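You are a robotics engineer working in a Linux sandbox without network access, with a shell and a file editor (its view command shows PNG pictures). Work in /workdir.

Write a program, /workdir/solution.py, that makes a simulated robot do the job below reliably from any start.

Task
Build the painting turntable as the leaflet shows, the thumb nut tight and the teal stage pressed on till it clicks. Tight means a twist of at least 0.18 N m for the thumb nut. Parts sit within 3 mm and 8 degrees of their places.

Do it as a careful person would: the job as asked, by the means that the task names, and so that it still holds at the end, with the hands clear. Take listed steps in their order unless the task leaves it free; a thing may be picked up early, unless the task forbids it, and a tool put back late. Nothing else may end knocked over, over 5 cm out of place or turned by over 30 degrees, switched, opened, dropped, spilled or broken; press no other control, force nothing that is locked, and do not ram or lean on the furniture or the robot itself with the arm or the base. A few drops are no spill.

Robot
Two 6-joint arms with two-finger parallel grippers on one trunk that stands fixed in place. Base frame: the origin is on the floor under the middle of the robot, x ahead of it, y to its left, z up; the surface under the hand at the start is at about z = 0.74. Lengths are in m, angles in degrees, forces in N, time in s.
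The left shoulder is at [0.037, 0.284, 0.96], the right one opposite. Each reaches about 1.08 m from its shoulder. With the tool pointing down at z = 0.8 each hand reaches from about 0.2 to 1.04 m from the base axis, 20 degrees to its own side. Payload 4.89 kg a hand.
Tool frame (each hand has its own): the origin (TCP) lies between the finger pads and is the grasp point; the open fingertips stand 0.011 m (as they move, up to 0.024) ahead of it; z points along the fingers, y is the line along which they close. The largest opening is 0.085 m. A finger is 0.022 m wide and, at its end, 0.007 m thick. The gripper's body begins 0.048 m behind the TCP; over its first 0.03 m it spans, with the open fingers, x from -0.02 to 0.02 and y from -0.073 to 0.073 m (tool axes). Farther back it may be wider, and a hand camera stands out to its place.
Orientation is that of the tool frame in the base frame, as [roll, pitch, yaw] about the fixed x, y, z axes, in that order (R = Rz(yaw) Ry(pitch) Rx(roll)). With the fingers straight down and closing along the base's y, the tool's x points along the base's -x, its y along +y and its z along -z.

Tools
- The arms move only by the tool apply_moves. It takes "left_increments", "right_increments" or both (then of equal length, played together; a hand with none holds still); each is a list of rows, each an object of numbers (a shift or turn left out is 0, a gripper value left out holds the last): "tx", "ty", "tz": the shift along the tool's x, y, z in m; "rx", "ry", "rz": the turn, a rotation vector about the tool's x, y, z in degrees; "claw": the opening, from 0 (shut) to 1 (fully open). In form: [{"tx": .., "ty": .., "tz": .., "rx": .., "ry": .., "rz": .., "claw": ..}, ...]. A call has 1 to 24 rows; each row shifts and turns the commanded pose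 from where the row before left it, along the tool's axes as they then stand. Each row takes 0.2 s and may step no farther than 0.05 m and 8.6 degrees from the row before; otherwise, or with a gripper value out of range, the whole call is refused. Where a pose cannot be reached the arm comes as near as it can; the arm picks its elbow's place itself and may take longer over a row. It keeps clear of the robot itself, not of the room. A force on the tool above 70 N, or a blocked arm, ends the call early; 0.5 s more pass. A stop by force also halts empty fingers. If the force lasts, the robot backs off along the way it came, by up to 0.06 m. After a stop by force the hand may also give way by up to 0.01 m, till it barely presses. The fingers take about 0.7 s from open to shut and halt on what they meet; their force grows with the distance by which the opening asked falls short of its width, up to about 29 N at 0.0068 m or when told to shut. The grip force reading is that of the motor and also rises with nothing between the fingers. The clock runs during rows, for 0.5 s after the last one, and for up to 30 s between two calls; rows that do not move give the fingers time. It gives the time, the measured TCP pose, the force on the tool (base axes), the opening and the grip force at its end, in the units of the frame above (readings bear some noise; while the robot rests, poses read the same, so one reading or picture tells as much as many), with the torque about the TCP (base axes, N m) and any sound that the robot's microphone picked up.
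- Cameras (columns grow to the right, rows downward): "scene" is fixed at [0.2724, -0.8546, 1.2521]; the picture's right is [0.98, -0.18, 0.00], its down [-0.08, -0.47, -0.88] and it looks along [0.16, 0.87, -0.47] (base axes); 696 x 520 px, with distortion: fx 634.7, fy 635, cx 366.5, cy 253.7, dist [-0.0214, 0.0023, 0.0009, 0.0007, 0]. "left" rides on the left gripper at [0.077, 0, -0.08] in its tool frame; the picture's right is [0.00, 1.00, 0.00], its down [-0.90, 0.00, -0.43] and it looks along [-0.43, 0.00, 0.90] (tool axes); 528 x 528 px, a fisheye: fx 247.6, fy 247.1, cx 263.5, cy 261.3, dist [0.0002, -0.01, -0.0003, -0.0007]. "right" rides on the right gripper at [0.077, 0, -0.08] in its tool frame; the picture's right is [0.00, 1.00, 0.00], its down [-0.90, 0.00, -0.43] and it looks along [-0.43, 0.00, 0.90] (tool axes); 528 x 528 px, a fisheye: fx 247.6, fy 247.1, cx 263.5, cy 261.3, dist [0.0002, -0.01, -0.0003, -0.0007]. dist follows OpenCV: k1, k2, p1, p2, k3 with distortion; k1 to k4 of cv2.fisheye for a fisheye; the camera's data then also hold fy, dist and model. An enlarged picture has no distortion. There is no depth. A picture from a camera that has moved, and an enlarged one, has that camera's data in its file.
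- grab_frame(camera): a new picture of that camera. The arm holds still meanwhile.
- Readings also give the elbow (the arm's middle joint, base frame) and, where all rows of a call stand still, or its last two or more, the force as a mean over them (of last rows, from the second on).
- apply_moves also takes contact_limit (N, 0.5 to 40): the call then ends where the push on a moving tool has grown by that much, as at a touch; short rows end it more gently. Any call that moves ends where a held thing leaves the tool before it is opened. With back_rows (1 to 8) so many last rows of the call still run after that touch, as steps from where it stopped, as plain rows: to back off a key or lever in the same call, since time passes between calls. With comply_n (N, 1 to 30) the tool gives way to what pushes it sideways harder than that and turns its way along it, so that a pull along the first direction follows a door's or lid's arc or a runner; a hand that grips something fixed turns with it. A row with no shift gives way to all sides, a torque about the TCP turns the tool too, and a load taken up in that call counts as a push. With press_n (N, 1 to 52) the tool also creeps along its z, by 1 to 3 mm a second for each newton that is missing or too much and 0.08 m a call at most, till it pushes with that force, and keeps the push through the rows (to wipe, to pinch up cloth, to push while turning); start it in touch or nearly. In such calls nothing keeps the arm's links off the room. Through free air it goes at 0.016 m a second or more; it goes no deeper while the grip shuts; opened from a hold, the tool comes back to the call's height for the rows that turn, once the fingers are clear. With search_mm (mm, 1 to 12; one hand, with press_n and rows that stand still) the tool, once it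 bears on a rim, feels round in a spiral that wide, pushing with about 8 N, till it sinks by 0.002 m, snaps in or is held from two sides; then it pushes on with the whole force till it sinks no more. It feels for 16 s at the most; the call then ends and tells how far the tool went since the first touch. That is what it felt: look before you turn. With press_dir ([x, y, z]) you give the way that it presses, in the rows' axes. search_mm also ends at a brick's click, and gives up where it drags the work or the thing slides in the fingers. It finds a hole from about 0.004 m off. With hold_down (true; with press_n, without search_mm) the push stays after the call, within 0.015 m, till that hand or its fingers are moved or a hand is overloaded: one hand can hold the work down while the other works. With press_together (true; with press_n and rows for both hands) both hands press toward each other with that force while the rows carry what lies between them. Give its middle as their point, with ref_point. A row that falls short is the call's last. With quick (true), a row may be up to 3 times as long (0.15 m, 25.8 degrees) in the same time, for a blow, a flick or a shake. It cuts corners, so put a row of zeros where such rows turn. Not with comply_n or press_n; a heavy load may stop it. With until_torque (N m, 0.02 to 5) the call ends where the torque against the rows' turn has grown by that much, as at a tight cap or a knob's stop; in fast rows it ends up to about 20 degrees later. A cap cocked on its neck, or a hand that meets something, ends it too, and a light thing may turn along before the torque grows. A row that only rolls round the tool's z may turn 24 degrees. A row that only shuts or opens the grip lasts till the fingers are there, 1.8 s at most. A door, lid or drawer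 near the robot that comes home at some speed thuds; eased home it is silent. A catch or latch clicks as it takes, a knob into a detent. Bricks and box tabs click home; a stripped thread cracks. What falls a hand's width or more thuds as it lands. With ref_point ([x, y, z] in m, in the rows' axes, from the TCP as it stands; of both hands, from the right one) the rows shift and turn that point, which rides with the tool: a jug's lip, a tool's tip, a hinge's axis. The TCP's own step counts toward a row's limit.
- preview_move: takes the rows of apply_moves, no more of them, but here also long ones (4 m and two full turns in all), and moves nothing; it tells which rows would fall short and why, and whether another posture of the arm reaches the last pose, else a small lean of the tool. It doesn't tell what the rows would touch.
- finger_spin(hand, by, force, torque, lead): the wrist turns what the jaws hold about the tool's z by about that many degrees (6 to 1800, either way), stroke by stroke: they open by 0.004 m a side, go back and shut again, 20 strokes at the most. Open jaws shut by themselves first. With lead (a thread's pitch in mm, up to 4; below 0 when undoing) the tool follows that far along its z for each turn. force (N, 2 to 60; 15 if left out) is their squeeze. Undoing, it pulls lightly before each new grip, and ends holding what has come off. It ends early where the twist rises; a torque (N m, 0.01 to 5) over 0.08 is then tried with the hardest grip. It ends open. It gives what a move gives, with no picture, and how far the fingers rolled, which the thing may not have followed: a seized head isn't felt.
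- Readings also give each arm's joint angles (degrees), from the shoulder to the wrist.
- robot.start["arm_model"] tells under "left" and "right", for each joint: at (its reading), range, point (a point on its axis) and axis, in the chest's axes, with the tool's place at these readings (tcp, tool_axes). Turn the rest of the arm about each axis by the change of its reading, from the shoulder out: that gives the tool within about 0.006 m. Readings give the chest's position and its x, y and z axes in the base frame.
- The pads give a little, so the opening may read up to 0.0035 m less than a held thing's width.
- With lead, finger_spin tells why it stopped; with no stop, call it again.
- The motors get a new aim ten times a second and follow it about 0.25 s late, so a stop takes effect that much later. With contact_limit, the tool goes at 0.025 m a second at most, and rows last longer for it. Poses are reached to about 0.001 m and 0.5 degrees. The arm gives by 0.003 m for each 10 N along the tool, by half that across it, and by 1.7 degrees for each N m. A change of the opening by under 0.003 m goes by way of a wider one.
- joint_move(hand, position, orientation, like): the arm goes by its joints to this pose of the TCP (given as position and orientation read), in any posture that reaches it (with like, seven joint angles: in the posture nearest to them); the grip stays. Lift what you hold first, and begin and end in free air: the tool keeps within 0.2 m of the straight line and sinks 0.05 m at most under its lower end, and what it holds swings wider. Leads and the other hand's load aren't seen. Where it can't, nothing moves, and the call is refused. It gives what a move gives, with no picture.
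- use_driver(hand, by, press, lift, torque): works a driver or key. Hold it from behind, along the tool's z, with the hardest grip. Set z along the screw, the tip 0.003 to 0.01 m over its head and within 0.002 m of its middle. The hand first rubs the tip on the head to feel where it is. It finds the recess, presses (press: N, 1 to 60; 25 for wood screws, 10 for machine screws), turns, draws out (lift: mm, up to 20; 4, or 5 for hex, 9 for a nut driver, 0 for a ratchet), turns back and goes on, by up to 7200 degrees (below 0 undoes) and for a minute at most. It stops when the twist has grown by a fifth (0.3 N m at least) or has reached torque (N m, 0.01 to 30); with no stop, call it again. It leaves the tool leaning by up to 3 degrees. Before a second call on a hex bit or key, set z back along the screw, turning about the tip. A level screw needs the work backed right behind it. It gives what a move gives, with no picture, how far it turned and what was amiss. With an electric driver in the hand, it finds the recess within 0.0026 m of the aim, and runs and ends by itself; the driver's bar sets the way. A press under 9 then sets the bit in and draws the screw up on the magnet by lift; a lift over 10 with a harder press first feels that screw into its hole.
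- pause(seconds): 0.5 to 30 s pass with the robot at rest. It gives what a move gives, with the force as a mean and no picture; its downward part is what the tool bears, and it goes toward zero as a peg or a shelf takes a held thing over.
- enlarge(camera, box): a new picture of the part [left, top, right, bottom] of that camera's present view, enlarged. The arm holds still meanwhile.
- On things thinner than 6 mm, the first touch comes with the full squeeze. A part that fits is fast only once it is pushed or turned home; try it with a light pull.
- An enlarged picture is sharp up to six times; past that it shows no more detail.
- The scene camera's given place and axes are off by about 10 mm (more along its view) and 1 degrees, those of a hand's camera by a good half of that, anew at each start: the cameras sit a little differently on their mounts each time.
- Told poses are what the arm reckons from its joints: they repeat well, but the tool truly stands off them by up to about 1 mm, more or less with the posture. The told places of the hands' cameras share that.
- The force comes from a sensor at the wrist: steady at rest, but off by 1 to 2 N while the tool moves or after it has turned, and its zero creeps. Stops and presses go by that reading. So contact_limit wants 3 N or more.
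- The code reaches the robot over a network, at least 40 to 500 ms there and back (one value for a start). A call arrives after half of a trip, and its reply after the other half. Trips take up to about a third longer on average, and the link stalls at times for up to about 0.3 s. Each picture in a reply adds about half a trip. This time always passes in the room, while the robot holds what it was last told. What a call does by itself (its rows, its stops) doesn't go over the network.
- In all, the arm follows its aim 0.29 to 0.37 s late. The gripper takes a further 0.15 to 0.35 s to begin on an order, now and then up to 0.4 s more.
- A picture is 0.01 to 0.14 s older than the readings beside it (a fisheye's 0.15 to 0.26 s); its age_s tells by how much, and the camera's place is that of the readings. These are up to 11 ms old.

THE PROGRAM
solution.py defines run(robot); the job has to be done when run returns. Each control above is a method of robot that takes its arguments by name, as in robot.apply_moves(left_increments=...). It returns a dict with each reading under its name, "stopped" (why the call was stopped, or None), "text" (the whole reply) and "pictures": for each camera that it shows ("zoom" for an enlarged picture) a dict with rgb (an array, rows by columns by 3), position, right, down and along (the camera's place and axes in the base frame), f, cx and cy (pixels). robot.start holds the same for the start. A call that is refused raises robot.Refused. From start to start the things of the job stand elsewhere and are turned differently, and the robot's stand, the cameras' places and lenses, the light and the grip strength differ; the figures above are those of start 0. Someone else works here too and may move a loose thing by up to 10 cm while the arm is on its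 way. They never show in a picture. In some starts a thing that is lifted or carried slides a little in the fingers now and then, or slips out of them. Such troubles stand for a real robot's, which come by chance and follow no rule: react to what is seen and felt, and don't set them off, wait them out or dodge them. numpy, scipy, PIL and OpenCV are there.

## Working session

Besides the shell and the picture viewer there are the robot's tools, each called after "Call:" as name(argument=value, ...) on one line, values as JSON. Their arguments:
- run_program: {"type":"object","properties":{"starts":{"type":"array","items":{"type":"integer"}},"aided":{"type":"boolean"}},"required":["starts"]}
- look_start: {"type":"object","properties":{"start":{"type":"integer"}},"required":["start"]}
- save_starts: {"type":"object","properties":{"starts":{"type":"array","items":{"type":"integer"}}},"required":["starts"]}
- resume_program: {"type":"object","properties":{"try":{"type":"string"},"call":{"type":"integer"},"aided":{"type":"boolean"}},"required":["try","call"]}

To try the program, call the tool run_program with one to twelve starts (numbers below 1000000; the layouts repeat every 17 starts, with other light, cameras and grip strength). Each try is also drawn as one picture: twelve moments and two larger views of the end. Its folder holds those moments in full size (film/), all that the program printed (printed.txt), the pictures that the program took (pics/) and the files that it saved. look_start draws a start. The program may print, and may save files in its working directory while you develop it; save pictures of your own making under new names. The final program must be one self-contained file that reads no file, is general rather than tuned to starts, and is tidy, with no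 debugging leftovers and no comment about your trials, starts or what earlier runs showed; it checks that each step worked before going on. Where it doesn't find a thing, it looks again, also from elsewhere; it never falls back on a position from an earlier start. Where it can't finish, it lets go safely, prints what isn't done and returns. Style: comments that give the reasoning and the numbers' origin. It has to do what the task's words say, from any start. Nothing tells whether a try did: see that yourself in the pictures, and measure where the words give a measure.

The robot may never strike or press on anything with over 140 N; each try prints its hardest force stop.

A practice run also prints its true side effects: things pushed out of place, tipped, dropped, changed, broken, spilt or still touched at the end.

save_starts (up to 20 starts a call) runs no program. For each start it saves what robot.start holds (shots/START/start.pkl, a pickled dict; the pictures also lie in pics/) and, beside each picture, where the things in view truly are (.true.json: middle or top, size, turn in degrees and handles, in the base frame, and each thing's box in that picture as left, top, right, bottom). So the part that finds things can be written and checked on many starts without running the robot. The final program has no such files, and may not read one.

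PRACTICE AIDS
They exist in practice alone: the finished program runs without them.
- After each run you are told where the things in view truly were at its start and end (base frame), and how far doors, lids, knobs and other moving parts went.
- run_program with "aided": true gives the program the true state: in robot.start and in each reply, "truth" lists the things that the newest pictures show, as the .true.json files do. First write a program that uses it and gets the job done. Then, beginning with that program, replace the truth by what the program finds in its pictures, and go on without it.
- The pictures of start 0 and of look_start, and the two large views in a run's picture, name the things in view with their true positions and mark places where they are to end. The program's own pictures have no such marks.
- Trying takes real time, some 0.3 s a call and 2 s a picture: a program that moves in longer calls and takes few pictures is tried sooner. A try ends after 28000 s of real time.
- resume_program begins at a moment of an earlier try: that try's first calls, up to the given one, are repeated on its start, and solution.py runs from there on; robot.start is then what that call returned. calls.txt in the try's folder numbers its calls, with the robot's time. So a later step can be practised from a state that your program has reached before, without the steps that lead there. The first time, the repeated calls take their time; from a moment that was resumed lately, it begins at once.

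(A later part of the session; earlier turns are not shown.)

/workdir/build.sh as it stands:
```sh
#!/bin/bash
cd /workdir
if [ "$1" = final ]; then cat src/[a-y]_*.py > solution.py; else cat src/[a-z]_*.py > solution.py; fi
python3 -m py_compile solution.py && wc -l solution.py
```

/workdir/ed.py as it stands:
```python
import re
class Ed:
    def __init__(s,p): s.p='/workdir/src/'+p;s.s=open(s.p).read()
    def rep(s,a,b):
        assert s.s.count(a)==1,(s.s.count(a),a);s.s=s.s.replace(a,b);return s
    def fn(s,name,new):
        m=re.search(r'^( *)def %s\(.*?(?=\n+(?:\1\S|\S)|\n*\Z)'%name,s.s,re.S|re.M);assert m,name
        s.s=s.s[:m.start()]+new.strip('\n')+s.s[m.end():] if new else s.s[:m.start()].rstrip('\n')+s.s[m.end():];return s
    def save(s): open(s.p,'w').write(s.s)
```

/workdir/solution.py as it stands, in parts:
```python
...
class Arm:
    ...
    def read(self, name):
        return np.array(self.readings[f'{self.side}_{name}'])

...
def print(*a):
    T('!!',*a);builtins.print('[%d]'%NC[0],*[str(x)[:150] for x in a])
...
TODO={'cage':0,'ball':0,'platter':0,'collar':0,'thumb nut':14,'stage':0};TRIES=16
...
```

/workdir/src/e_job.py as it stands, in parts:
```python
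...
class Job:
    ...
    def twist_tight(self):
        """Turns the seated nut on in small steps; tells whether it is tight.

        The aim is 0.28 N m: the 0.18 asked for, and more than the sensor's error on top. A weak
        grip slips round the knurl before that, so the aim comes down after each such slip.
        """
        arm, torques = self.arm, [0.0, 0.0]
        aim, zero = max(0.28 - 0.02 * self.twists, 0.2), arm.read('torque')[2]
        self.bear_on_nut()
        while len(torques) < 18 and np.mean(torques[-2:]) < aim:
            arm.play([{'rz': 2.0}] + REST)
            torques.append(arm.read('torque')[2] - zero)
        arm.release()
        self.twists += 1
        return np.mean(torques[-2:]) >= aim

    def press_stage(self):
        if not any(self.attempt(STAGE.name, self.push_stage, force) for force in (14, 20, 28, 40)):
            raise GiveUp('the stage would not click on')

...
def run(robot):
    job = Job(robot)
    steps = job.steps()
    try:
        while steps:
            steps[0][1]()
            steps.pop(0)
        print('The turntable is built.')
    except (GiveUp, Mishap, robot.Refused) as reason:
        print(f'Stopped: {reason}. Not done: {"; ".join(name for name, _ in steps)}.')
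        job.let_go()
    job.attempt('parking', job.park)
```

```bash
cd /workdir && python3 dev/sumr.py 020 | cut -c1-200; python3 dev/sumr.py 021 | cut -c1-200; awk -F'[][ ]' '$2>=400' runs/021_start49/trace.txt | grep "roll [38] \|twist_tight" | awk '{ if ($3=="roll") printf "%s:%s ", $4, $9; else print $0}' | tr -d ']'; grep "fingers 0.0" runs/021_start49/trace.txt | tail -2
```

```text
020/39 G 23.7 {ball s1.00 d[ 1.1 -0.6 -1.1]} <thud@329> LLLLLLsssss! 19 20 16 17 14 11 11 8 4 7 14 21 25 25 24 25 s! 25 21 20 19 19 13 16 16 13 7 2 4 10 17 23 26 s! 26 22 21 19 21 16 19 14 11 9 6 3 1 
020/41 G 30.7 <touch 6.8 platter@227> {plat s0.99 d[ 0.4 -0.2 -4.9]} <thud@302> LLLLLLsssss! 15 16 20 15 19 16 17 10 9 3 7 13 22 23 30 33 <touch 5.0 thumb@520> <touch 3.6 stage@568> <snap@577>
020/42 G 30.9 {ball s1.00 d[ 0.9 -0.2 -0.5]} <thud@324> LLLLLsssssss! 5 5 4 2 8 9 11 15 17 16 23 26 30 34 <thud@493> <touch 3.9 empty@510> <touch 6.6 thumb@515> <touch 4.8 thumb@532> <touch 6.7 thumb@
020/47 G 26.7 <touch 18.6 collar@245> <thud@333> LLLLLLssss! -8 9 16 22 24 27 26 22 20 23 18 17 15 12 5 6 s! 8 3 -3 8 14 23 27 25 <thud@508> <snap@569>
020/48 G 39.9 <touch 37.4 cage@64 > <touch 19.0 collar@273> <thud@321> LLLLLLsssss! 28 32 <touch 4.0 thumb@527> <snap@554>
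020/49 G 29.0 LLLLLssssssss! 19 24 24 21 22 15 15 16 15 13 12 8 4 1 -1 12 s! 13 17 26 31 <touch 7.3 thumb@552> <touch 4.3 thumb@569> <snap@602>
021/40 G 29.3 <touch 17.6 platter@242> <touch 8.6 thumb@348> <touch 5.8 thumb@363> LLLLLLsss! 8 11 11 11 15 21 23 28 30 <snap@523>
021/42 G 30.9 {ball s0.91 d[ 0.3 -0.8 4.4]} {ball s1.00 d[ 0.4 -0.8 0.5]} <thud@290> <thud@312> <touch 9.3 thumb@360> <touch 5.3 thumb@375> LLLLLLssssss! 14 13 11 5 1 9 19 23 29 <snap@556>
021/47 G 26.5 <touch 9.2 thumb@339> <touch 5.4 thumb@354> LLLLLLssss! 15 16 17 15 10 9 8 2 4 9 14 23 26 32 <snap@518>
021/49 G 28.8 <touch 8.2 thumb@341> <touch 4.0 thumb@356> LLLLLLssssss! 5 3 -2 9 13 16 18 19 24 26 29 23 23 24 23 22 s! 16 13 12 12 10 7 3 -4 5 13 21 26 25 21 21 22 s! 16 21 13 13 11 8 5 5 0 5 14 22 2
8:0.02 8:0.02 8:0.03 8:0.03 8:0.15 8:-0.14 3:0.05 3:0.03 3:-0.02 3:0.09 3:0.13 3:0.16 3:0.18 3:0.19 3:0.24 3:0.26 3:0.29 3:0.23 3:0.23 3:0.24 3:0.23 3:0.22 [502 877 twist_tight False
8:-0.17 3:0.16 3:0.13 3:0.12 3:0.12 3:0.1 3:0.07 3:0.03 3:-0.04 3:0.05 3:0.13 3:0.21 3:0.26 3:0.25 3:0.21 3:0.21 3:0.22 [528 912 twist_tight False
8:-0.12 3:0.16 3:0.21 3:0.13 3:0.13 3:0.11 3:0.08 3:0.05 3:0.05 3:0.0 3:0.05 3:0.14 3:0.22 3:0.29 [551 941 twist_tight True
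[536 921] fingers 0.0 -> 27.7 F [-0.2  0.  -0.1] T -0.01 z 827.6 G 28.8
[567 968] fingers 0.0 -> 55.4 F [-0.2 -0.2 -0.5] T 0.02 z 795.9 G 28.8
```

```bash
cd /workdir && cat > /tmp/e5.py <<'E'
import sys,re; sys.path.insert(0,'/workdir')
from ed import Ed
e=Ed('e_job.py')
e.rep('''        self.twists += 1
        return np.mean(torques[-2:]) >= aim
''','''        self.twists += 1
        if np.mean(torques[-2:]) < aim:
            return False
        print(f'thumb nut: tightened to {np.mean(torques[-2:]):.2f} N m')
        return True
''')
e.rep("print('The turntable is built.')","print('The stage has clicked on; the turntable is built.')")
e.rep("    except (GiveUp, Mishap, robot.Refused) as reason:\n","    except Exception as reason:             # whatever it is, the hands must end empty and clear\n")
e.save()
E
python3 /tmp/e5.py && ./build.sh final && rm -rf /tmp/src_022 && cp -r src /tmp/src_022 && awk 'length>100' solution.py; python3 - <<'E'
import ast,re,collections
s=open('/workdir/solution.py').read();t=ast.parse(s)
words=collections.Counter(re.findall(r'\w+',s))
names=[n.name for n in ast.walk(t) if isinstance(n,(ast.FunctionDef,ast.ClassDef))]+[n.id for n in ast.walk(t) if isinstance(n,ast.Name) and isinstance(n.ctx,ast.Store)]+[n.attr for n in ast.walk(t) if isinstance(n,ast.Attribute) and isinstance(n.ctx,ast.Store)]
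print('once:',sorted({n for n in names if words[n]<2}))
for f in ast.walk(t):
    if isinstance(f,ast.FunctionDef):
        st={n.id for n in ast.walk(f) if isinstance(n,ast.Name) and isinstance(n.ctx,ast.Store)}|{a.arg for a in f.args.args};ld={n.id for n in ast.walk(f) if isinstance(n,ast.Name) and isinstance(n.ctx,ast.Load)}
        if st-ld-{'_','self'}: print(f.name,st-ld)
print(re.findall(r'.*(?:truth|open\(|pickle|TODO|import os).*',s))
E
sed -n 95,262p src/e_job.py
```

```text
1413 solution.py
once: []
[]
                print(f'letting go: {mishap}')

    # ---- finding and measuring

    def survey(self):
        """Six overlapping views cover the work area; they are read again once calibrated."""
        left, right, views = self.left, self.right, []
        for arm, x, y in ((left, 0.7, 0.22), (left, 0.46, 0.33), (right, 0.7, -0.22),
                          (right, 0.5, -0.12), (right, 0.46, -0.42), (left, 0.52, 0.05)):
            arm.move(np.array([x, y, HIGH + 0.04, 0, 0]), opening=WIDE)
            views.append(arm.glance())
        self.read_survey(views, [BASE])
        for arm in (right, left):
            self.use(arm)
            if not any(self.attempt('calibration', self.calibrate_camera) for _ in range(TRIES)):
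                raise GiveUp('the base could not be measured')
        self.read_survey(views, [CAGE, BALL, PLATTER, COLLAR, NUT, STAGE])

    def read_survey(self, views, parts):
        self.leaflet = leaflet = Leaflet(views)
        # The leaflet's nearer corner, less half the thickness of the gripper's body.
        self.front = leaflet.foot[0] - leaflet.HALF_WIDTH * abs(leaflet.axes[0, 1]) - 0.025
        middle = leaflet.foot - [0.17, 0, 0]    # of the bench; far from it, finds are less likely
        for part in parts:
            found = candidates(views, part, WORK_AREA, TABLE if part is BASE else BENCH, leaflet)
            found.sort(key=lambda item: gap(item[1], middle) / 2 - min(item[0], 0.7))
            self.guesses[part.name] = [pose for _, pose in found if part is BASE
                                       or self.floor(pose) == BENCH][:8 if part is BALL else 3]

    def calibrate_camera(self):
        """Views from two heights, from the side and turned both ways fix all of the mount."""
        arm, views, poses = self.arm, [], []
        arm.mount[:] = 0
        base = next(self.sightings(BASE))
        self.guesses[BASE.name].insert(0, base)
        for x, y, z, yaw in ((0, 0, 0.1, 0), (-0.05, 0, 0, -90), (0, 0.06 * arm.sign, 0, 0),
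                             (-0.05, 0, 0, 90), (0, 0, -0.009, 0)):
            self.travel(arm.over(base[:2] + [x, y], LOW + z, yaw))
            views.append(arm.look_at(BASE, base, 0.025))
            found = candidates(views[-1:], BASE, around(base, 0.13), TABLE)
            if not found:
                raise Mishap('the base is no longer where it was seen')
            poses.append(fit(views[-1], BASE, found[0][1], reach=8 * MM, rise=0.015, tilt=1)[0])
        base, support = calibrate(views, poses)
        if support < 0.65:
            raise Mishap('the views of the base disagree')
        self.axis = base[:2]
        return True

    def floor(self, place):
        """The height of what a loose part lies on: table or pan, or else the turntable."""
        if gap(place, self.axis) > BASE.radius:
            return BENCH
        return CAGE.seat if self.disc is BASE else STAGE.seat

    def sightings(self, part):
        """Looks from above where the part is thought to be, then everywhere; yields its poses.

        A find counts once two views from different places agree on it, which shows that it
        lies on the bench and is not some detail of a tall thing.
        """
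        guesses = self.guesses[part.name]
        first = guesses[0] if guesses else self.arm.position
        # A view covers 0.27 m or more, so these overlap; the second lap looks from between them.
        grid = sorted(((self.front + x, y) for x in (-0.3, -0.1, 0.1)
                       for y in np.arange(-0.55, 0.5, 0.2)), key=lambda place: gap(place, first))
        grid += [(x - 0.05, y + 0.1) for x, y in grid]
        looks = 0
        while grid:
            looks += 1
            place = (guesses if guesses and looks < 10 else grid).pop(0)
            poses = self.look_down(part, place, 0.035)
            guesses[:] = poses[1:] + [guess for guess in guesses if gap(guess, place) > 0.04
                                      and all(gap(guess, pose) > SAME for pose in poses)]
            for pose in [pose for pose in poses if self.visited(pose) < 3][:3]:
                if gap(pose, place) < SAME or any(gap(pose, again) < SAME
                                                  for again in self.look_down(part, pose, -0.035)):
                    yield pose
        raise GiveUp(f'no {part.name} is to be found within reach')

    def expect(self, part, place):
        """Notes that a part has just left the hand here."""
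        self.guesses[part.name].insert(0, place)
        self.visits = [visit for visit in self.visits if gap(visit, place) > 0.05]

    def visited(self, place):
        return sum(gap(place, visit) < SAME for visit in self.visits)

    def look_down(self, part, place, aside):
        arm = self.arm if part is self.disc else self.arm_for(part, place)
        x = np.clip(place[0], 0.37, self.front)             # from 0.37 it sees the table's edge
        lean = np.clip(150 * (x - place[0]), -25, 0)        # points the fingers at a far place
        self.travel(np.array([x, place[1] + aside, HIGH, 0, lean]), WIDE)
        reach = 0.125 + part.radius         # a thing may have been moved by 0.1 m
        return self.pick_out(arm.look(np.r_[place[:2], TABLE], reach), part, place, reach)

    def pick_out(self, view, part, place, reach):
        """The poses of a part that a view shows round a place, the nearest first.

        Chance edges bear out a third of an outline or so, a real part well over half.
        """
        area = around(place, reach + 0.02)
        floors = [part.seat] if part is self.disc else [BENCH, self.floor(self.axis)]
        found = [(score, pose) for floor in floors
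                 for score, pose in candidates([view], part, area, floor, self.leaflet)
                 if part is self.disc or self.loose(view, part, pose, floor)]
        poses, upright = [], False
        for score, guess in sorted(found, key=lambda item: -item[0])[:8 if part is BALL else 3]:
            pose, support = fit_loose(view, part, guess)
            upright |= support > 0.65
            if support > (0.55 if part is BALL else 0.45):
                poses.append(grounded(view, part, pose, guess[2]) if part in SMALL else pose)
            elif part is BALL and score > 0.62:     # it mirrors the table, so its outline is faint
                poses.append(guess)
        if part.name in self.upset and part in (COLLAR, NUT, STAGE) and not upright:
            poses = [pose for floor in floors for pose in fallen(view, part, area, floor)
                     if self.loose(view, part, pose, floor)] or poses
        return sorted(poses, key=lambda pose: gap(pose, place))

    def loose(self, view, part, pose, floor):
        """Whether a find lies on this floor and is neither the spindle nor a ball in its pocket."""
        height = floor + part.height / 2
        known = [*view.behind(np.linspace([*self.axis, height], [*self.axis, SPINDLE_TIP]), height),
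                 *(self.pockets() if part is BALL else [])]
        return self.floor(pose) == floor and min(gap(pose, place) for place in known) > 0.008

    def fetch(self, part):
        """Finds a loose part and takes it in the hand."""
        guesses = self.guesses[part.name]
        for guess in self.sightings(part):
            self.visits.append(guess)
            guesses.insert(0, guess)
            arm = self.arm_for(part, guess)
            self.travel(arm.over(guess, LOW), part.width + PLAY)
            view = arm.look_at(part, guess, 0.04 if part in SMALL else 0.02)
            poses = self.pick_out(view, part, guess, part.radius + 0.03)
            if poses and part in SMALL and poses[0][3:].any():
                self.stand_up(part, poses[0])
            elif poses:
                self.pick_up(part, poses[0], view)
                for places in (guesses, self.visits):
                    places[:] = [place for place in places if gap(place, guess) > SAME]
                return

    def watch_base(self, station):
        """Measures the spindle's place from station(), which depends on it; gives the view.

        The parts on the base and in the hand may hide half of its circles.
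        """
        arm = self.arm
        for _ in range(4):
            self.travel(station(), None if arm.load else WIDE)
            guess = np.r_[self.axis, self.disc.seat, 0, 0, 0]
            view = arm.look_at(self.disc, guess)
            pose, support = fit(view, self.disc, guess, rise=0.3 * MM)
            if support > 0.35:
                self.axis = pose[:2]
                return view
            near = self.pick_out(arm.look(guess, 0.19), self.disc, guess, 0.19)
            if not near and arm.load:
                raise Mishap('the base is no longer where it was')
            self.guesses[self.disc.name].insert(0, guess)
            self.axis = (near[0] if near else next(self.sightings(self.disc)))[:2]
        raise Mishap('the base could not be measured')

    def over_base(self):
        return self.arm.over(self.axis, LOW + 0.01)
```

Call:
run_program(starts=[1020,1021,1022,1023,1024,1025,1026,1027,1028,1029,1030,1031])

```text
start 1020: the program ran to its end; ended at 831 s after 426 calls; force stops 0; side effects: none; picture: runs/022_start1020/film.png
truly, at the start (base frame, m): turntable base middle [0.451, -0.026, 0.774], turned 93.0 degrees; ball cage middle [0.374, 0.253, 0.752], turned -158.0 degrees; steel ball middle [0.568, 0.057, 0.749], turned -69.0 degrees; steel ball middle [0.496, 0.098, 0.749], turned -23.0 degrees; steel ball middle [0.684, 0.285, 0.749], turned -135.0 degrees; steel ball middle [0.614, 0.336, 0.749], turned -114.0 degrees; steel ball middle [0.443, 0.096, 0.749], turned 110.0 degrees; steel ball middle [0.571, -0.115, 0.749], turned 145.0 degrees; turntable platter middle [0.524, -0.305, 0.752], turned -90.0 degrees; spindle collar middle [0.369, -0.133, 0.744], turned -17.0 degrees; thumb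 nut middle [0.312, -0.115, 0.746], turned -107.0 degrees; painting stage middle [0.29, -0.381, 0.764], turned 73.0 degrees; red hose plug middle [0.722, 0.41, 0.785], turned -90.0 degrees; bearing pan middle [0.437, 0.241, 0.745], turned -91.0 degrees; blue hose plug middle [0.722, 0.465, 0.785], turned -90.0 degrees; turntable leaflet middle [0.774, -0.072, 0.873], turned -87.0 degrees
truly, at the end (base frame, m): turntable base middle [0.45, -0.026, 0.774], turned 93.0 degrees; ball cage middle [0.45, -0.026, 0.762], turned -159.0 degrees; steel ball middle [0.411, 0.006, 0.763], turned -75.0 degrees; steel ball middle [0.498, -0.008, 0.763], turned 66.0 degrees; steel ball middle [0.404, -0.044, 0.763], turned -137.0 degrees; steel ball middle [0.442, -0.076, 0.763], turned -43.0 degrees; steel ball middle [0.459, 0.024, 0.763], turned -109.0 degrees; steel ball middle [0.489, -0.058, 0.763], turned 136.0 degrees; turntable platter middle [0.45, -0.026, 0.781], turned 179.0 degrees; spindle collar middle [0.45, -0.026, 0.795], turned -13.0 degrees; thumb nut middle [0.45, -0.026, 0.806], turned 133.0 degrees; painting stage middle [0.45, -0.026, 0.802], turned 73.0 degrees; red air hose middle [0.591, 0.5, 0.751]; blue air hose middle [0.626, 0.505, 0.755]; yellow air hose middle [0.614, 0.675, 0.754]; platter pan middle [0.469, -0.315, 0.745], turned -90.0 degrees
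thumb nut: tightened to 0.32 N m
The stage has clicked on; the turntable is built.

start 1021: the program ran to its end; ended at 739 s after 444 calls; force stops 0; side effects: none; picture: runs/022_start1021/film.png
truly, at the start (base frame, m): turntable base middle [0.538, -0.037, 0.774], turned 180.0 degrees; ball cage middle [0.453, 0.273, 0.752], turned -146.0 degrees; steel ball middle [0.592, 0.328, 0.753], turned -45.0 degrees; steel ball middle [0.343, 0.065, 0.749], turned -42.0 degrees; steel ball middle [0.344, -0.018, 0.749], turned -18.0 degrees; steel ball middle [0.442, 0.076, 0.749], turned -97.0 degrees; steel ball middle [0.592, 0.307, 0.753], turned 91.0 degrees; steel ball middle [0.355, -0.071, 0.749], turned -158.0 degrees; turntable platter middle [0.574, -0.305, 0.752], turned -90.0 degrees; spindle collar middle [0.342, -0.143, 0.744], turned 45.0 degrees; thumb nut middle [0.561, -0.509, 0.746], turned -113.0 degrees; painting stage middle [0.413, -0.312, 0.768], turned 87.0 degrees; bearing pan middle [0.515, 0.236, 0.745], turned -90.0 degrees; platter pan middle [0.519, -0.315, 0.745], turned -90.0 degrees; turntable leaflet middle [0.815, -0.047, 0.873], turned -99.0 degrees; red hose plug middle [0.772, 0.41, 0.785], turned -90.0 degrees
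truly, at the end (base frame, m): turntable base middle [0.538, -0.037, 0.774], turned 180.0 degrees; ball cage middle [0.537, -0.037, 0.762], turned -146.0 degrees; steel ball middle [0.542, -0.086, 0.763], turned 19.0 degrees; steel ball middle [0.579, -0.008, 0.763], turned -47.0 degrees; steel ball middle [0.534, 0.013, 0.763], turned -83.0 degrees; steel ball middle [0.583, -0.058, 0.763], turned -147.0 degrees; steel ball middle [0.496, -0.065, 0.763], turned 44.0 degrees; steel ball middle [0.493, -0.015, 0.763], turned -158.0 degrees; turntable platter middle [0.538, -0.036, 0.781], turned 180.0 degrees; spindle collar middle [0.537, -0.036, 0.795], turned 46.0 degrees; thumb nut middle [0.538, -0.037, 0.806], turned 120.0 degrees; painting stage middle [0.538, -0.036, 0.803], turned 87.0 degrees; red air hose middle [0.641, 0.5, 0.751]; blue air hose middle [0.676, 0.505, 0.755]; platter pan middle [0.519, -0.315, 0.745], turned -90.0 degrees; yellow air hose middle [0.664, 0.675, 0.754]
thumb nut: tightened to 0.30 N m
The stage has clicked on; the turntable is built.

start 1022: the program ran to its end; ended at 823 s after 441 calls; force stops 0; side effects: none; picture: runs/022_start1022/film.png
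truly, at the start (base frame, m): turntable base middle [0.463, -0.07, 0.774], turned -90.0 degrees; ball cage middle [0.355, 0.268, 0.752], turned 72.0 degrees; steel ball middle [0.631, 0.326, 0.749], turned -47.0 degrees; steel ball middle [0.244, 0.04, 0.749], turned 106.0 degrees; steel ball middle [0.456, 0.373, 0.749], turned -110.0 degrees; steel ball middle [0.284, 0.028, 0.749], turned -156.0 degrees; steel ball middle [0.536, 0.078, 0.749], turned -110.0 degrees; steel ball middle [0.41, 0.079, 0.749], turned -77.0 degrees; turntable platter middle [0.474, -0.305, 0.752], turned -90.0 degrees; spindle collar middle [0.332, -0.155, 0.744], turned 160.0 degrees; thumb nut middle [0.27, -0.043, 0.746], turned -38.0 degrees; painting stage middle [0.303, -0.49, 0.764], turned 37.0 degrees; platter pan middle [0.419, -0.315, 0.745], turned -90.0 degrees; turntable leaflet middle [0.701, -0.111, 0.873], turned -88.0 degrees; bearing pan middle [0.404, 0.235, 0.745], turned -90.0 degrees; red hose plug middle [0.671, 0.41, 0.785], turned -90.0 degrees
truly, at the end (base frame, m): turntable base middle [0.462, -0.071, 0.774], turned -90.0 degrees; ball cage middle [0.462, -0.07, 0.762], turned 72.0 degrees; steel ball middle [0.447, -0.117, 0.763], turned -5.0 degrees; steel ball middle [0.428, -0.032, 0.763], turned 89.0 degrees; steel ball middle [0.495, -0.107, 0.763], turned -38.0 degrees; steel ball middle [0.477, -0.023, 0.763], turned -114.0 degrees; steel ball middle [0.413, -0.081, 0.763], turned -70.0 degrees; steel ball middle [0.511, -0.059, 0.763], turned -17.0 degrees; turntable platter middle [0.462, -0.07, 0.781], turned -179.0 degrees; spindle collar middle [0.461, -0.07, 0.795], turned -129.0 degrees; thumb nut middle [0.462, -0.071, 0.806],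 turned -164.0 degrees; painting stage middle [0.462, -0.07, 0.803], turned 36.0 degrees; red air hose middle [0.541, 0.5, 0.751]; blue air hose middle [0.575, 0.505, 0.755]; yellow air hose middle [0.563, 0.675, 0.754]; blue hose plug middle [0.671, 0.545, 0.785], turned -90.0 degrees
thumb nut: tightened to 0.34 N m
The stage has clicked on; the turntable is built.

start 1023: the program ran to its end; ended at 831 s after 469 calls; force stops 0; side effects: none; picture: runs/022_start1023/film.png
truly, at the start (base frame, m): turntable base middle [0.588, 0.004, 0.774], turned -96.0 degrees; ball cage middle [0.539, 0.306, 0.752], turned -1.0 degrees; steel ball middle [0.762, 0.4, 0.749], turned -103.0 degrees; steel ball middle [0.669, 0.201, 0.753], turned -101.0 degrees; steel ball middle [0.723, 0.268, 0.749], turned -59.0 degrees; steel ball middle [0.455, 0.173, 0.753], turned 72.0 degrees; steel ball middle [0.696, -0.004, 0.749], turned -88.0 degrees; steel ball middle [0.6, 0.424, 0.749], turned 143.0 degrees; turntable platter middle [0.617, -0.317, 0.752], turned 175.0 degrees; spindle collar middle [0.626, -0.185, 0.748], turned 81.0 degrees; thumb nut middle [0.422, 0.101, 0.746], turned -173.0 degrees; painting stage middle [0.398, -0.161, 0.764], turned -91.0 degrees; bearing pan middle [0.554, 0.285, 0.745], turned -90.0 degrees; platter pan middle [0.576, -0.285, 0.745], turned -90.0 degrees; red hose plug middle [0.822, 0.46, 0.785], turned -90.0 degrees; red air hose middle [0.691, 0.55, 0.751]
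truly, at the end (base frame, m): turntable base middle [0.588, 0.003, 0.774], turned -97.0 degrees; ball cage middle [0.588, 0.004, 0.762], turned -1.0 degrees; steel ball middle [0.537, 0.004, 0.763], turned -103.0 degrees; steel ball middle [0.612, 0.046, 0.763], turned -41.0 degrees; steel ball middle [0.639, 0.003, 0.763], turned 166.0 degrees; steel ball middle [0.562, -0.039, 0.763], turned -89.0 degrees; steel ball middle [0.612, -0.04, 0.763], turned -158.0 degrees; turntable platter middle [0.588, 0.004, 0.781], turned 85.0 degrees; spindle collar middle [0.587, 0.004, 0.795], turned 155.0 degrees; thumb nut middle [0.588, 0.003, 0.806], turned 74.0 degrees; painting stage middle [0.588, 0.004, 0.802], turned -91.0 degrees; red air hose middle [0.691, 0.55, 0.751]; blue air hose middle [0.726, 0.555, 0.755]; bearing pan middle [0.554, 0.285, 0.745], turned -90.0 degrees; platter pan middle [0.576, -0.285, 0.745], turned -90.0 degrees; yellow air hose middle [0.714, 0.725, 0.754]
thumb nut: tightened to 0.28 N m
The stage has clicked on; the turntable is built.

start 1024: the program ran to its end; ended at 768 s after 470 calls; force stops 0; side effects: none; picture: runs/022_start1024/film.png
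truly, at the start (base frame, m): turntable base middle [0.5, -0.043, 0.774], turned 121.0 degrees; ball cage middle [0.544, 0.217, 0.752], turned 105.0 degrees; steel ball middle [0.681, 0.27, 0.753], turned -133.0 degrees; steel ball middle [0.719, 0.185, 0.749], turned 92.0 degrees; steel ball middle [0.741, 0.284, 0.749], turned 172.0 degrees; steel ball middle [0.576, 0.334, 0.753], turned -158.0 degrees; steel ball middle [0.681, 0.204, 0.753], turned 126.0 degrees; steel ball middle [0.673, 0.346, 0.753], turned -122.0 degrees; turntable platter middle [0.619, -0.354, 0.752], turned 19.0 degrees; spindle collar middle [0.724, -0.006, 0.744], turned -101.0 degrees; thumb nut middle [0.391, -0.313, 0.746], turned 170.0 degrees; painting stage middle [0.403, -0.444, 0.764], turned 146.0 degrees; bearing pan middle [0.554, 0.235, 0.745], turned -90.0 degrees; red hose plug middle [0.822, 0.41, 0.785], turned -90.0 degrees; blue hose plug middle [0.822, 0.465, 0.785], turned -90.0 degrees; red air hose middle [0.691, 0.5, 0.751]
truly, at the end (base frame, m): turntable base middle [0.499, -0.042, 0.774], turned 120.0 degrees; ball cage middle [0.499, -0.043, 0.762], turned 105.0 degrees; steel ball middle [0.535, -0.008, 0.763], turned 120.0 degrees; steel ball middle [0.45, -0.03, 0.763], turned 91.0 degrees; steel ball middle [0.486, 0.005, 0.763], turned 127.0 degrees; steel ball middle [0.512, -0.091, 0.763], turned -123.0 degrees; steel ball middle [0.464, -0.078, 0.763], turned 142.0 degrees; steel ball middle [0.547, -0.056, 0.763], turned -120.0 degrees; turntable platter middle [0.5, -0.042, 0.781], turned -75.0 degrees; spindle collar middle [0.499, -0.042, 0.795], turned -52.0 degrees; thumb nut middle [0.499, -0.042, 0.806], turned 44.0 degrees; painting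 stage middle [0.5, -0.042, 0.803], turned 146.0 degrees; red air hose middle [0.691, 0.5, 0.751]; platter pan middle [0.573, -0.33, 0.745], turned -91.0 degrees; blue air hose middle [0.726, 0.505, 0.755]; yellow air hose middle [0.714, 0.675, 0.754]
platter: stopped in row 7 (right hand): the held thing left the tool; the commanded pose is now the measured one
thumb nut: tightened to 0.26 N m
The stage has clicked on; the turntable is built.

start 1025: the program ran to its end; ended at 907 s after 494 calls; force stops 0; side effects: none; picture: runs/022_start1025/film.png
truly, at the start (base frame, m): turntable base middle [0.506, -0.15, 0.774], turned 15.0 degrees; ball cage middle [0.427, 0.159, 0.752], turned 89.0 degrees; steel ball middle [0.53, 0.247, 0.753], turned -111.0 degrees; steel ball middle [0.375, 0.04, 0.753], turned 72.0 degrees; steel ball middle [0.301, -0.147, 0.749], turned 97.0 degrees; steel ball middle [0.64, 0.216, 0.749], turned -136.0 degrees; steel ball middle [0.464, -0.031, 0.749], turned -5.0 degrees; steel ball middle [0.357, -0.117, 0.749], turned -88.0 degrees; turntable platter middle [0.526, -0.454, 0.752], turned 113.0 degrees; spindle collar middle [0.383, -0.213, 0.744], turned 88.0 degrees; thumb nut middle [0.305, -0.359, 0.746], turned 97.0 degrees; painting stage middle [0.291, -0.447, 0.764], turned 97.0 degrees; platter pan middle [0.469, -0.415, 0.745], turned -90.0 degrees; red hose plug middle [0.721, 0.31, 0.785], turned -90.0 degrees; bearing pan middle [0.454, 0.135, 0.745], turned -90.0 degrees; blue hose plug middle [0.721, 0.365, 0.785], turned -90.0 degrees
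truly, at the end (base frame, m): turntable base middle [0.505, -0.15, 0.774], turned 15.0 degrees; ball cage middle [0.505, -0.15, 0.762], turned 89.0 degrees; steel ball middle [0.504, -0.2, 0.763], turned 37.0 degrees; steel ball middle [0.548, -0.126, 0.763], turned 2.0 degrees; steel ball middle [0.461, -0.174, 0.763], turned 96.0 degrees; steel ball middle [0.547, -0.176, 0.763], turned -106.0 degrees; steel ball middle [0.507, -0.1, 0.763], turned 54.0 degrees; steel ball middle [0.462, -0.124, 0.763], turned -90.0 degrees; turntable platter middle [0.506, -0.15, 0.781], turned 23.0 degrees; spindle collar middle [0.505, -0.15, 0.795], turned 88.0 degrees; thumb nut middle [0.505, -0.15, 0.806], turned -61.0 degrees; painting stage middle [0.506, -0.15, 0.803], turned 98.0 degrees; platter pan middle [0.469, -0.415, 0.745], turned -90.0 degrees; yellow air hose middle [0.613, 0.575, 0.754]; red air hose middle [0.591, 0.4, 0.751]; blue air hose middle [0.626, 0.405, 0.755]
thumb nut: tightened to 0.29 N m
The stage has clicked on; the turntable is built.

start 1026: the program ran to its end; ended at 879 s after 455 calls; force stops 0; side effects: none; picture: runs/022_start1026/film.png
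truly, at the start (base frame, m): turntable base middle [0.595, -0.107, 0.774], turned 167.0 degrees; ball cage middle [0.494, 0.175, 0.752], turned -78.0 degrees; steel ball middle [0.464, 0.026, 0.749], turned -142.0 degrees; steel ball middle [0.694, 0.343, 0.749], turned -107.0 degrees; steel ball middle [0.664, 0.091, 0.753], turned -79.0 degrees; steel ball middle [0.43, -0.057, 0.749], turned -169.0 degrees; steel ball middle [0.6, 0.024, 0.749], turned -116.0 degrees; steel ball middle [0.563, 0.205, 0.753], turned -150.0 degrees; turntable platter middle [0.588, -0.401, 0.752], turned -180.0 degrees; spindle collar middle [0.445, -0.111, 0.744], turned 5.0 degrees; thumb nut middle [0.39, -0.27, 0.746], turned -71.0 degrees; painting stage middle [0.396, -0.441, 0.764], turned 50.0 degrees; red hose plug middle [0.821, 0.36, 0.785], turned -90.0 degrees; blue hose plug middle [0.821, 0.415, 0.785], turned -90.0 degrees; blue air hose middle [0.726, 0.455, 0.755]; red air hose middle [0.691, 0.45, 0.751]
truly, at the end (base frame, m): turntable base middle [0.595, -0.107, 0.774], turned 167.0 degrees; ball cage middle [0.595, -0.107, 0.762], turned -78.0 degrees; steel ball middle [0.642, -0.123, 0.763], turned 167.0 degrees; steel ball middle [0.606, -0.157, 0.763], turned -63.0 degrees; steel ball middle [0.548, -0.092, 0.763], turned -30.0 degrees; steel ball middle [0.632, -0.074, 0.763], turned -157.0 degrees; steel ball middle [0.585, -0.058, 0.763], turned -162.0 degrees; steel ball middle [0.558, -0.142, 0.763], turned -138.0 degrees; turntable platter middle [0.595, -0.107, 0.781], turned 91.0 degrees; spindle collar middle [0.595, -0.107, 0.795], turned 5.0 degrees; thumb nut middle [0.595, -0.107, 0.806], turned 152.0 degrees; painting stage middle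 [0.595, -0.107, 0.802], turned 50.0 degrees; platter pan middle [0.569, -0.365, 0.745], turned -90.0 degrees; red air hose middle [0.691, 0.45, 0.751]; yellow air hose middle [0.713, 0.625, 0.754]; blue air hose middle [0.726, 0.455, 0.755]
thumb nut: tightened to 0.29 N m
The stage has clicked on; the turntable is built.

start 1027: the program ran to its end; ended at 873 s after 432 calls; force stops 0; side effects: none; picture: runs/022_start1027/film.png
truly, at the start (base frame, m): turntable base middle [0.486, -0.05, 0.774], turned 4.0 degrees; ball cage middle [0.394, 0.225, 0.752], turned -78.0 degrees; steel ball middle [0.553, 0.314, 0.753], turned 122.0 degrees; steel ball middle [0.336, 0.056, 0.749], turned -93.0 degrees; steel ball middle [0.562, 0.096, 0.749], turned -77.0 degrees; steel ball middle [0.528, 0.393, 0.749], turned -9.0 degrees; steel ball middle [0.474, 0.123, 0.753], turned -128.0 degrees; steel ball middle [0.61, 0.059, 0.749], turned -26.0 degrees; turntable platter middle [0.524, -0.305, 0.752], turned -90.0 degrees; spindle collar middle [0.297, -0.11, 0.744], turned -121.0 degrees; thumb nut middle [0.289, -0.188, 0.746], turned 80.0 degrees; painting stage middle [0.348, -0.302, 0.768], turned 15.0 degrees; bearing pan middle [0.454, 0.235, 0.745], turned -90.0 degrees; turntable leaflet middle [0.742, 0.009, 0.873], turned -89.0 degrees; platter pan middle [0.469, -0.315, 0.745], turned -90.0 degrees; red hose plug middle [0.721, 0.41, 0.785], turned -90.0 degrees
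truly, at the end (base frame, m): turntable base middle [0.485, -0.05, 0.774], turned 4.0 degrees; ball cage middle [0.485, -0.05, 0.762], turned -78.0 degrees; steel ball middle [0.447, -0.084, 0.763], turned -147.0 degrees; steel ball middle [0.437, -0.035, 0.763], turned -93.0 degrees; steel ball middle [0.521, -0.016, 0.763], turned 25.0 degrees; steel ball middle [0.496, -0.099, 0.763], turned -117.0 degrees; steel ball middle [0.532, -0.065, 0.763], turned -39.0 degrees; steel ball middle [0.475, -0.001, 0.763], turned -33.0 degrees; turntable platter middle [0.486, -0.05, 0.781], turned -179.0 degrees; spindle collar middle [0.485, -0.049, 0.795], turned -122.0 degrees; thumb nut middle [0.485, -0.05, 0.806], turned -46.0 degrees; painting stage middle [0.486, -0.05, 0.803], turned 15.0 degrees; red air hose middle [0.591, 0.5, 0.751]; blue air hose middle [0.625, 0.505, 0.755]; yellow air hose middle [0.613, 0.675, 0.754]; platter pan middle [0.469, -0.315, 0.745], turned -90.0 degrees
thumb nut: tightened to 0.34 N m
The stage has clicked on; the turntable is built.

start 1028: the program ran to its end; ended at 828 s after 507 calls; force stops 0; side effects: none; picture: runs/022_start1028/film.png
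truly, at the start (base frame, m): turntable base middle [0.329, -0.033, 0.774], turned 137.0 degrees; ball cage middle [0.355, 0.289, 0.752], turned -81.0 degrees; steel ball middle [0.481, 0.341, 0.753], turned 107.0 degrees; steel ball middle [0.622, 0.3, 0.749], turned 160.0 degrees; steel ball middle [0.467, 0.009, 0.749], turned 136.0 degrees; steel ball middle [0.421, 0.149, 0.753], turned -138.0 degrees; steel ball middle [0.509, 0.022, 0.749], turned -64.0 degrees; steel ball middle [0.237, 0.17, 0.749], turned -15.0 degrees; turntable platter middle [0.442, -0.276, 0.752], turned -178.0 degrees; spindle collar middle [0.28, -0.168, 0.744], turned 101.0 degrees; thumb nut middle [0.245, -0.43, 0.746], turned -89.0 degrees; painting stage middle [0.35, -0.478, 0.764], turned -128.0 degrees; bearing pan middle [0.405, 0.235, 0.745], turned -90.0 degrees; turntable leaflet middle [0.723, 0.026, 0.873], turned -77.0 degrees; red hose plug middle [0.671, 0.41, 0.785], turned -90.0 degrees; blue hose plug middle [0.671, 0.465, 0.785], turned -90.0 degrees
truly, at the end (base frame, m): turntable base middle [0.329, -0.034, 0.774], turned 136.0 degrees; ball cage middle [0.329, -0.033, 0.762], turned -82.0 degrees; steel ball middle [0.289, -0.065, 0.763], turned -154.0 degrees; steel ball middle [0.336, -0.083, 0.763], turned 108.0 degrees; steel ball middle [0.368, -0.002, 0.763], turned 143.0 degrees; steel ball middle [0.375, -0.051, 0.763], turned -137.0 degrees; steel ball middle [0.321, 0.016, 0.763], turned -115.0 degrees; steel ball middle [0.282, -0.015, 0.763], turned -15.0 degrees; turntable platter middle [0.329, -0.033, 0.781], turned 92.0 degrees; spindle collar middle [0.328, -0.033, 0.795], turned 157.0 degrees; thumb nut middle [0.329, -0.034, 0.806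], turned 129.0 degrees; painting stage middle [0.33, -0.034, 0.803], turned -128.0 degrees; red air hose middle [0.541, 0.5, 0.751]; blue air hose middle [0.575, 0.505, 0.755]; yellow air hose middle [0.563, 0.675, 0.754]; blue hose plug middle [0.671, 0.545, 0.785], turned -90.0 degrees
thumb nut: tightened to 0.25 N m
The stage has clicked on; the turntable is built.

start 1029: the program ran to its end; ended at 968 s after 462 calls; force stops 0; side effects: none; picture: runs/022_start1029/film.png
truly, at the start (base frame, m): turntable base middle [0.516, -0.124, 0.774], turned 103.0 degrees; ball cage middle [0.419, 0.175, 0.752], turned 3.0 degrees; steel ball middle [0.51, 0.282, 0.753], turned -43.0 degrees; steel ball middle [0.586, 0.018, 0.749], turned 110.0 degrees; steel ball middle [0.324, 0.089, 0.753], turned -30.0 degrees; steel ball middle [0.648, 0.157, 0.749], turned 121.0 degrees; steel ball middle [0.647, 0.248, 0.749], turned 89.0 degrees; steel ball middle [0.405, 0.3, 0.753], turned 105.0 degrees; turntable platter middle [0.541, -0.408, 0.752], turned 105.0 degrees; spindle collar middle [0.334, -0.104, 0.744], turned 92.0 degrees; thumb nut middle [0.299, -0.436, 0.746], turned 66.0 degrees; painting stage middle [0.366, -0.469, 0.768], turned -79.0 degrees; red hose plug middle [0.722, 0.36, 0.785], turned -90.0 degrees; blue hose plug middle [0.722, 0.415, 0.785], turned -90.0 degrees; turntable leaflet middle [0.75, -0.054, 0.873], turned -91.0 degrees; blue hose plug middle [0.722, 0.495, 0.785], turned -90.0 degrees
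truly, at the end (base frame, m): turntable base middle [0.516, -0.124, 0.774], turned 103.0 degrees; ball cage middle [0.515, -0.124, 0.762], turned 3.0 degrees; steel ball middle [0.487, -0.083, 0.763], turned -119.0 degrees; steel ball middle [0.541, -0.167, 0.763], turned 82.0 degrees; steel ball middle [0.493, -0.169, 0.763], turned -7.0 degrees; steel ball middle [0.565, -0.122, 0.763], turned 151.0 degrees; steel ball middle [0.537, -0.08, 0.763], turned 122.0 degrees; steel ball middle [0.464, -0.128, 0.763], turned -165.0 degrees; turntable platter middle [0.515, -0.124, 0.781], turned 15.0 degrees; spindle collar middle [0.515, -0.124, 0.795], turned 90.0 degrees; thumb nut middle [0.516, -0.124, 0.806], turned -138.0 degrees; painting stage middle [0.515, -0.124, 0.803], turned -80.0 degrees; red air hose middle [0.591, 0.45, 0.751]; platter pan middle [0.475, -0.369, 0.745], turned -90.0 degrees; yellow air hose middle [0.614, 0.625, 0.754]; blue air hose middle [0.626, 0.455, 0.755]
thumb nut: tightened to 0.30 N m
The stage has clicked on; the turntable is built.

start 1030: the program ran to its end; ended at 789 s after 451 calls; force stops 0; side effects: none; picture: runs/022_start1030/film.png
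truly, at the start (base frame, m): turntable base middle [0.484, 0.01, 0.774], turned -90.0 degrees; ball cage middle [0.38, 0.248, 0.752], turned 17.0 degrees; steel ball middle [0.607, 0.078, 0.749], turned 17.0 degrees; steel ball middle [0.376, 0.022, 0.749], turned -31.0 degrees; steel ball middle [0.554, 0.23, 0.753], turned -152.0 degrees; steel ball middle [0.36, 0.103, 0.749], turned -98.0 degrees; steel ball middle [0.508, 0.126, 0.749], turned 89.0 degrees; steel ball middle [0.604, -0.038, 0.749], turned 47.0 degrees; turntable platter middle [0.524, -0.255, 0.752], turned -90.0 degrees; spindle collar middle [0.605, -0.112, 0.744], turned -62.0 degrees; thumb nut middle [0.479, -0.365, 0.75], turned 162.0 degrees; painting stage middle [0.286, -0.126, 0.764], turned 21.0 degrees; bearing pan middle [0.445, 0.311, 0.745], turned -87.0 degrees; red hose plug middle [0.722, 0.46, 0.785], turned -90.0 degrees; blue hose plug middle [0.722, 0.515, 0.785], turned -90.0 degrees; red air hose middle [0.591, 0.55, 0.751]
truly, at the end (base frame, m): turntable base middle [0.484, 0.01, 0.774], turned -90.0 degrees; ball cage middle [0.484, 0.009, 0.762], turned 17.0 degrees; steel ball middle [0.435, -0.005, 0.763], turned 17.0 degrees; steel ball middle [0.531, 0.024, 0.763], turned -31.0 degrees; steel ball middle [0.521, -0.024, 0.763], turned -105.0 degrees; steel ball middle [0.495, 0.058, 0.763], turned -62.0 degrees; steel ball middle [0.446, 0.043, 0.763], turned 76.0 degrees; steel ball middle [0.472, -0.039, 0.763], turned 93.0 degrees; turntable platter middle [0.483, 0.01, 0.781], turned -180.0 degrees; spindle collar middle [0.483, 0.01, 0.795], turned 30.0 degrees; thumb nut middle [0.484, 0.01, 0.806], turned -17.0 degrees; painting stage middle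 [0.483, 0.01, 0.803], turned 21.0 degrees; red air hose middle [0.591, 0.55, 0.751]; blue air hose middle [0.626, 0.555, 0.755]; bearing pan middle [0.445, 0.311, 0.745], turned -87.0 degrees; yellow air hose middle [0.614, 0.725, 0.754]
thumb nut: it is no longer where it was seen
thumb nut: tightened to 0.30 N m
The stage has clicked on; the turntable is built.

start 1031: the program ran to its end; ended at 767 s after 441 calls; force stops 0; side effects: none; picture: runs/022_start1031/film.png
truly, at the start (base frame, m): turntable base middle [0.737, -0.114, 0.774], turned 169.0 degrees; ball cage middle [0.626, 0.228, 0.752], turned -131.0 degrees; steel ball middle [0.665, 0.116, 0.753], turned -15.0 degrees; steel ball middle [0.764, 0.089, 0.753], turned 32.0 degrees; steel ball middle [0.756, 0.276, 0.753], turned 47.0 degrees; steel ball middle [0.932, 0.242, 0.749], turned 8.0 degrees; steel ball middle [0.735, 0.206, 0.753], turned -5.0 degrees; steel ball middle [0.648, 0.047, 0.749], turned 158.0 degrees; turntable platter middle [0.755, -0.322, 0.752], turned -167.0 degrees; spindle collar middle [0.536, -0.24, 0.744], turned 173.0 degrees; thumb nut middle [0.585, -0.072, 0.746], turned -83.0 degrees; painting stage middle [0.57, -0.169, 0.764], turned 76.0 degrees; platter pan middle [0.719, -0.365, 0.745], turned -90.0 degrees; bearing pan middle [0.704, 0.185, 0.745], turned -90.0 degrees; turntable leaflet middle [1.011, -0.065, 0.873], turned -83.0 degrees
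truly, at the end (base frame, m): turntable base middle [0.737, -0.113, 0.774], turned 168.0 degrees; ball cage middle [0.737, -0.113, 0.762], turned -132.0 degrees; steel ball middle [0.77, -0.076, 0.763], turned -27.0 degrees; steel ball middle [0.721, -0.066, 0.763], turned -79.0 degrees; steel ball middle [0.753, -0.16, 0.763], turned -13.0 degrees; steel ball middle [0.688, -0.103, 0.763], turned 6.0 degrees; steel ball middle [0.786, -0.123, 0.763], turned -111.0 degrees; turntable platter middle [0.737, -0.113, 0.781], turned 104.0 degrees; spindle collar middle [0.737, -0.113, 0.795], turned 133.0 degrees; thumb nut middle [0.737, -0.113, 0.806], turned 141.0 degrees; painting stage middle [0.737, -0.113, 0.802], turned 77.0 degrees
thumb nut: it is no longer where it was seen
thumb nut: tightened to 0.29 N m
The stage has clicked on; the turntable is built.
```

```bash
cd /workdir && cat > dev/lastcage.py <<'E'
import sys,glob,os,numpy as np,cv2
from PIL import Image
# the last picture of each run in which the orange cage fills much of the view: the final pocket check
ims=[]
for r in sys.argv[1:]:
    P=sorted(glob.glob(f'/workdir/runs/{r}/pics/*zoom*.png'),key=lambda p:int(os.path.basename(p).split('_')[0]))
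    last=None
    for p in P:
        a=np.array(Image.open(p).convert('RGB'));h=cv2.cvtColor(a,cv2.COLOR_RGB2HSV)
        if ((abs(h[...,0].astype(int)-12)<6)&(h[...,1]>120)&(h[...,2]>110)).mean()>.05: last=p,a
    print(r,os.path.basename(last[0]));ims.append(cv2.resize(last[1],(400,400)))
Image.fromarray(np.hstack(ims)).save('/tmp/cage.png')
E
python3 dev/lastcage.py 022_start1023 022_start1031
```

```text
022_start1023 253_zoom.png
022_start1031 240_zoom.png
```

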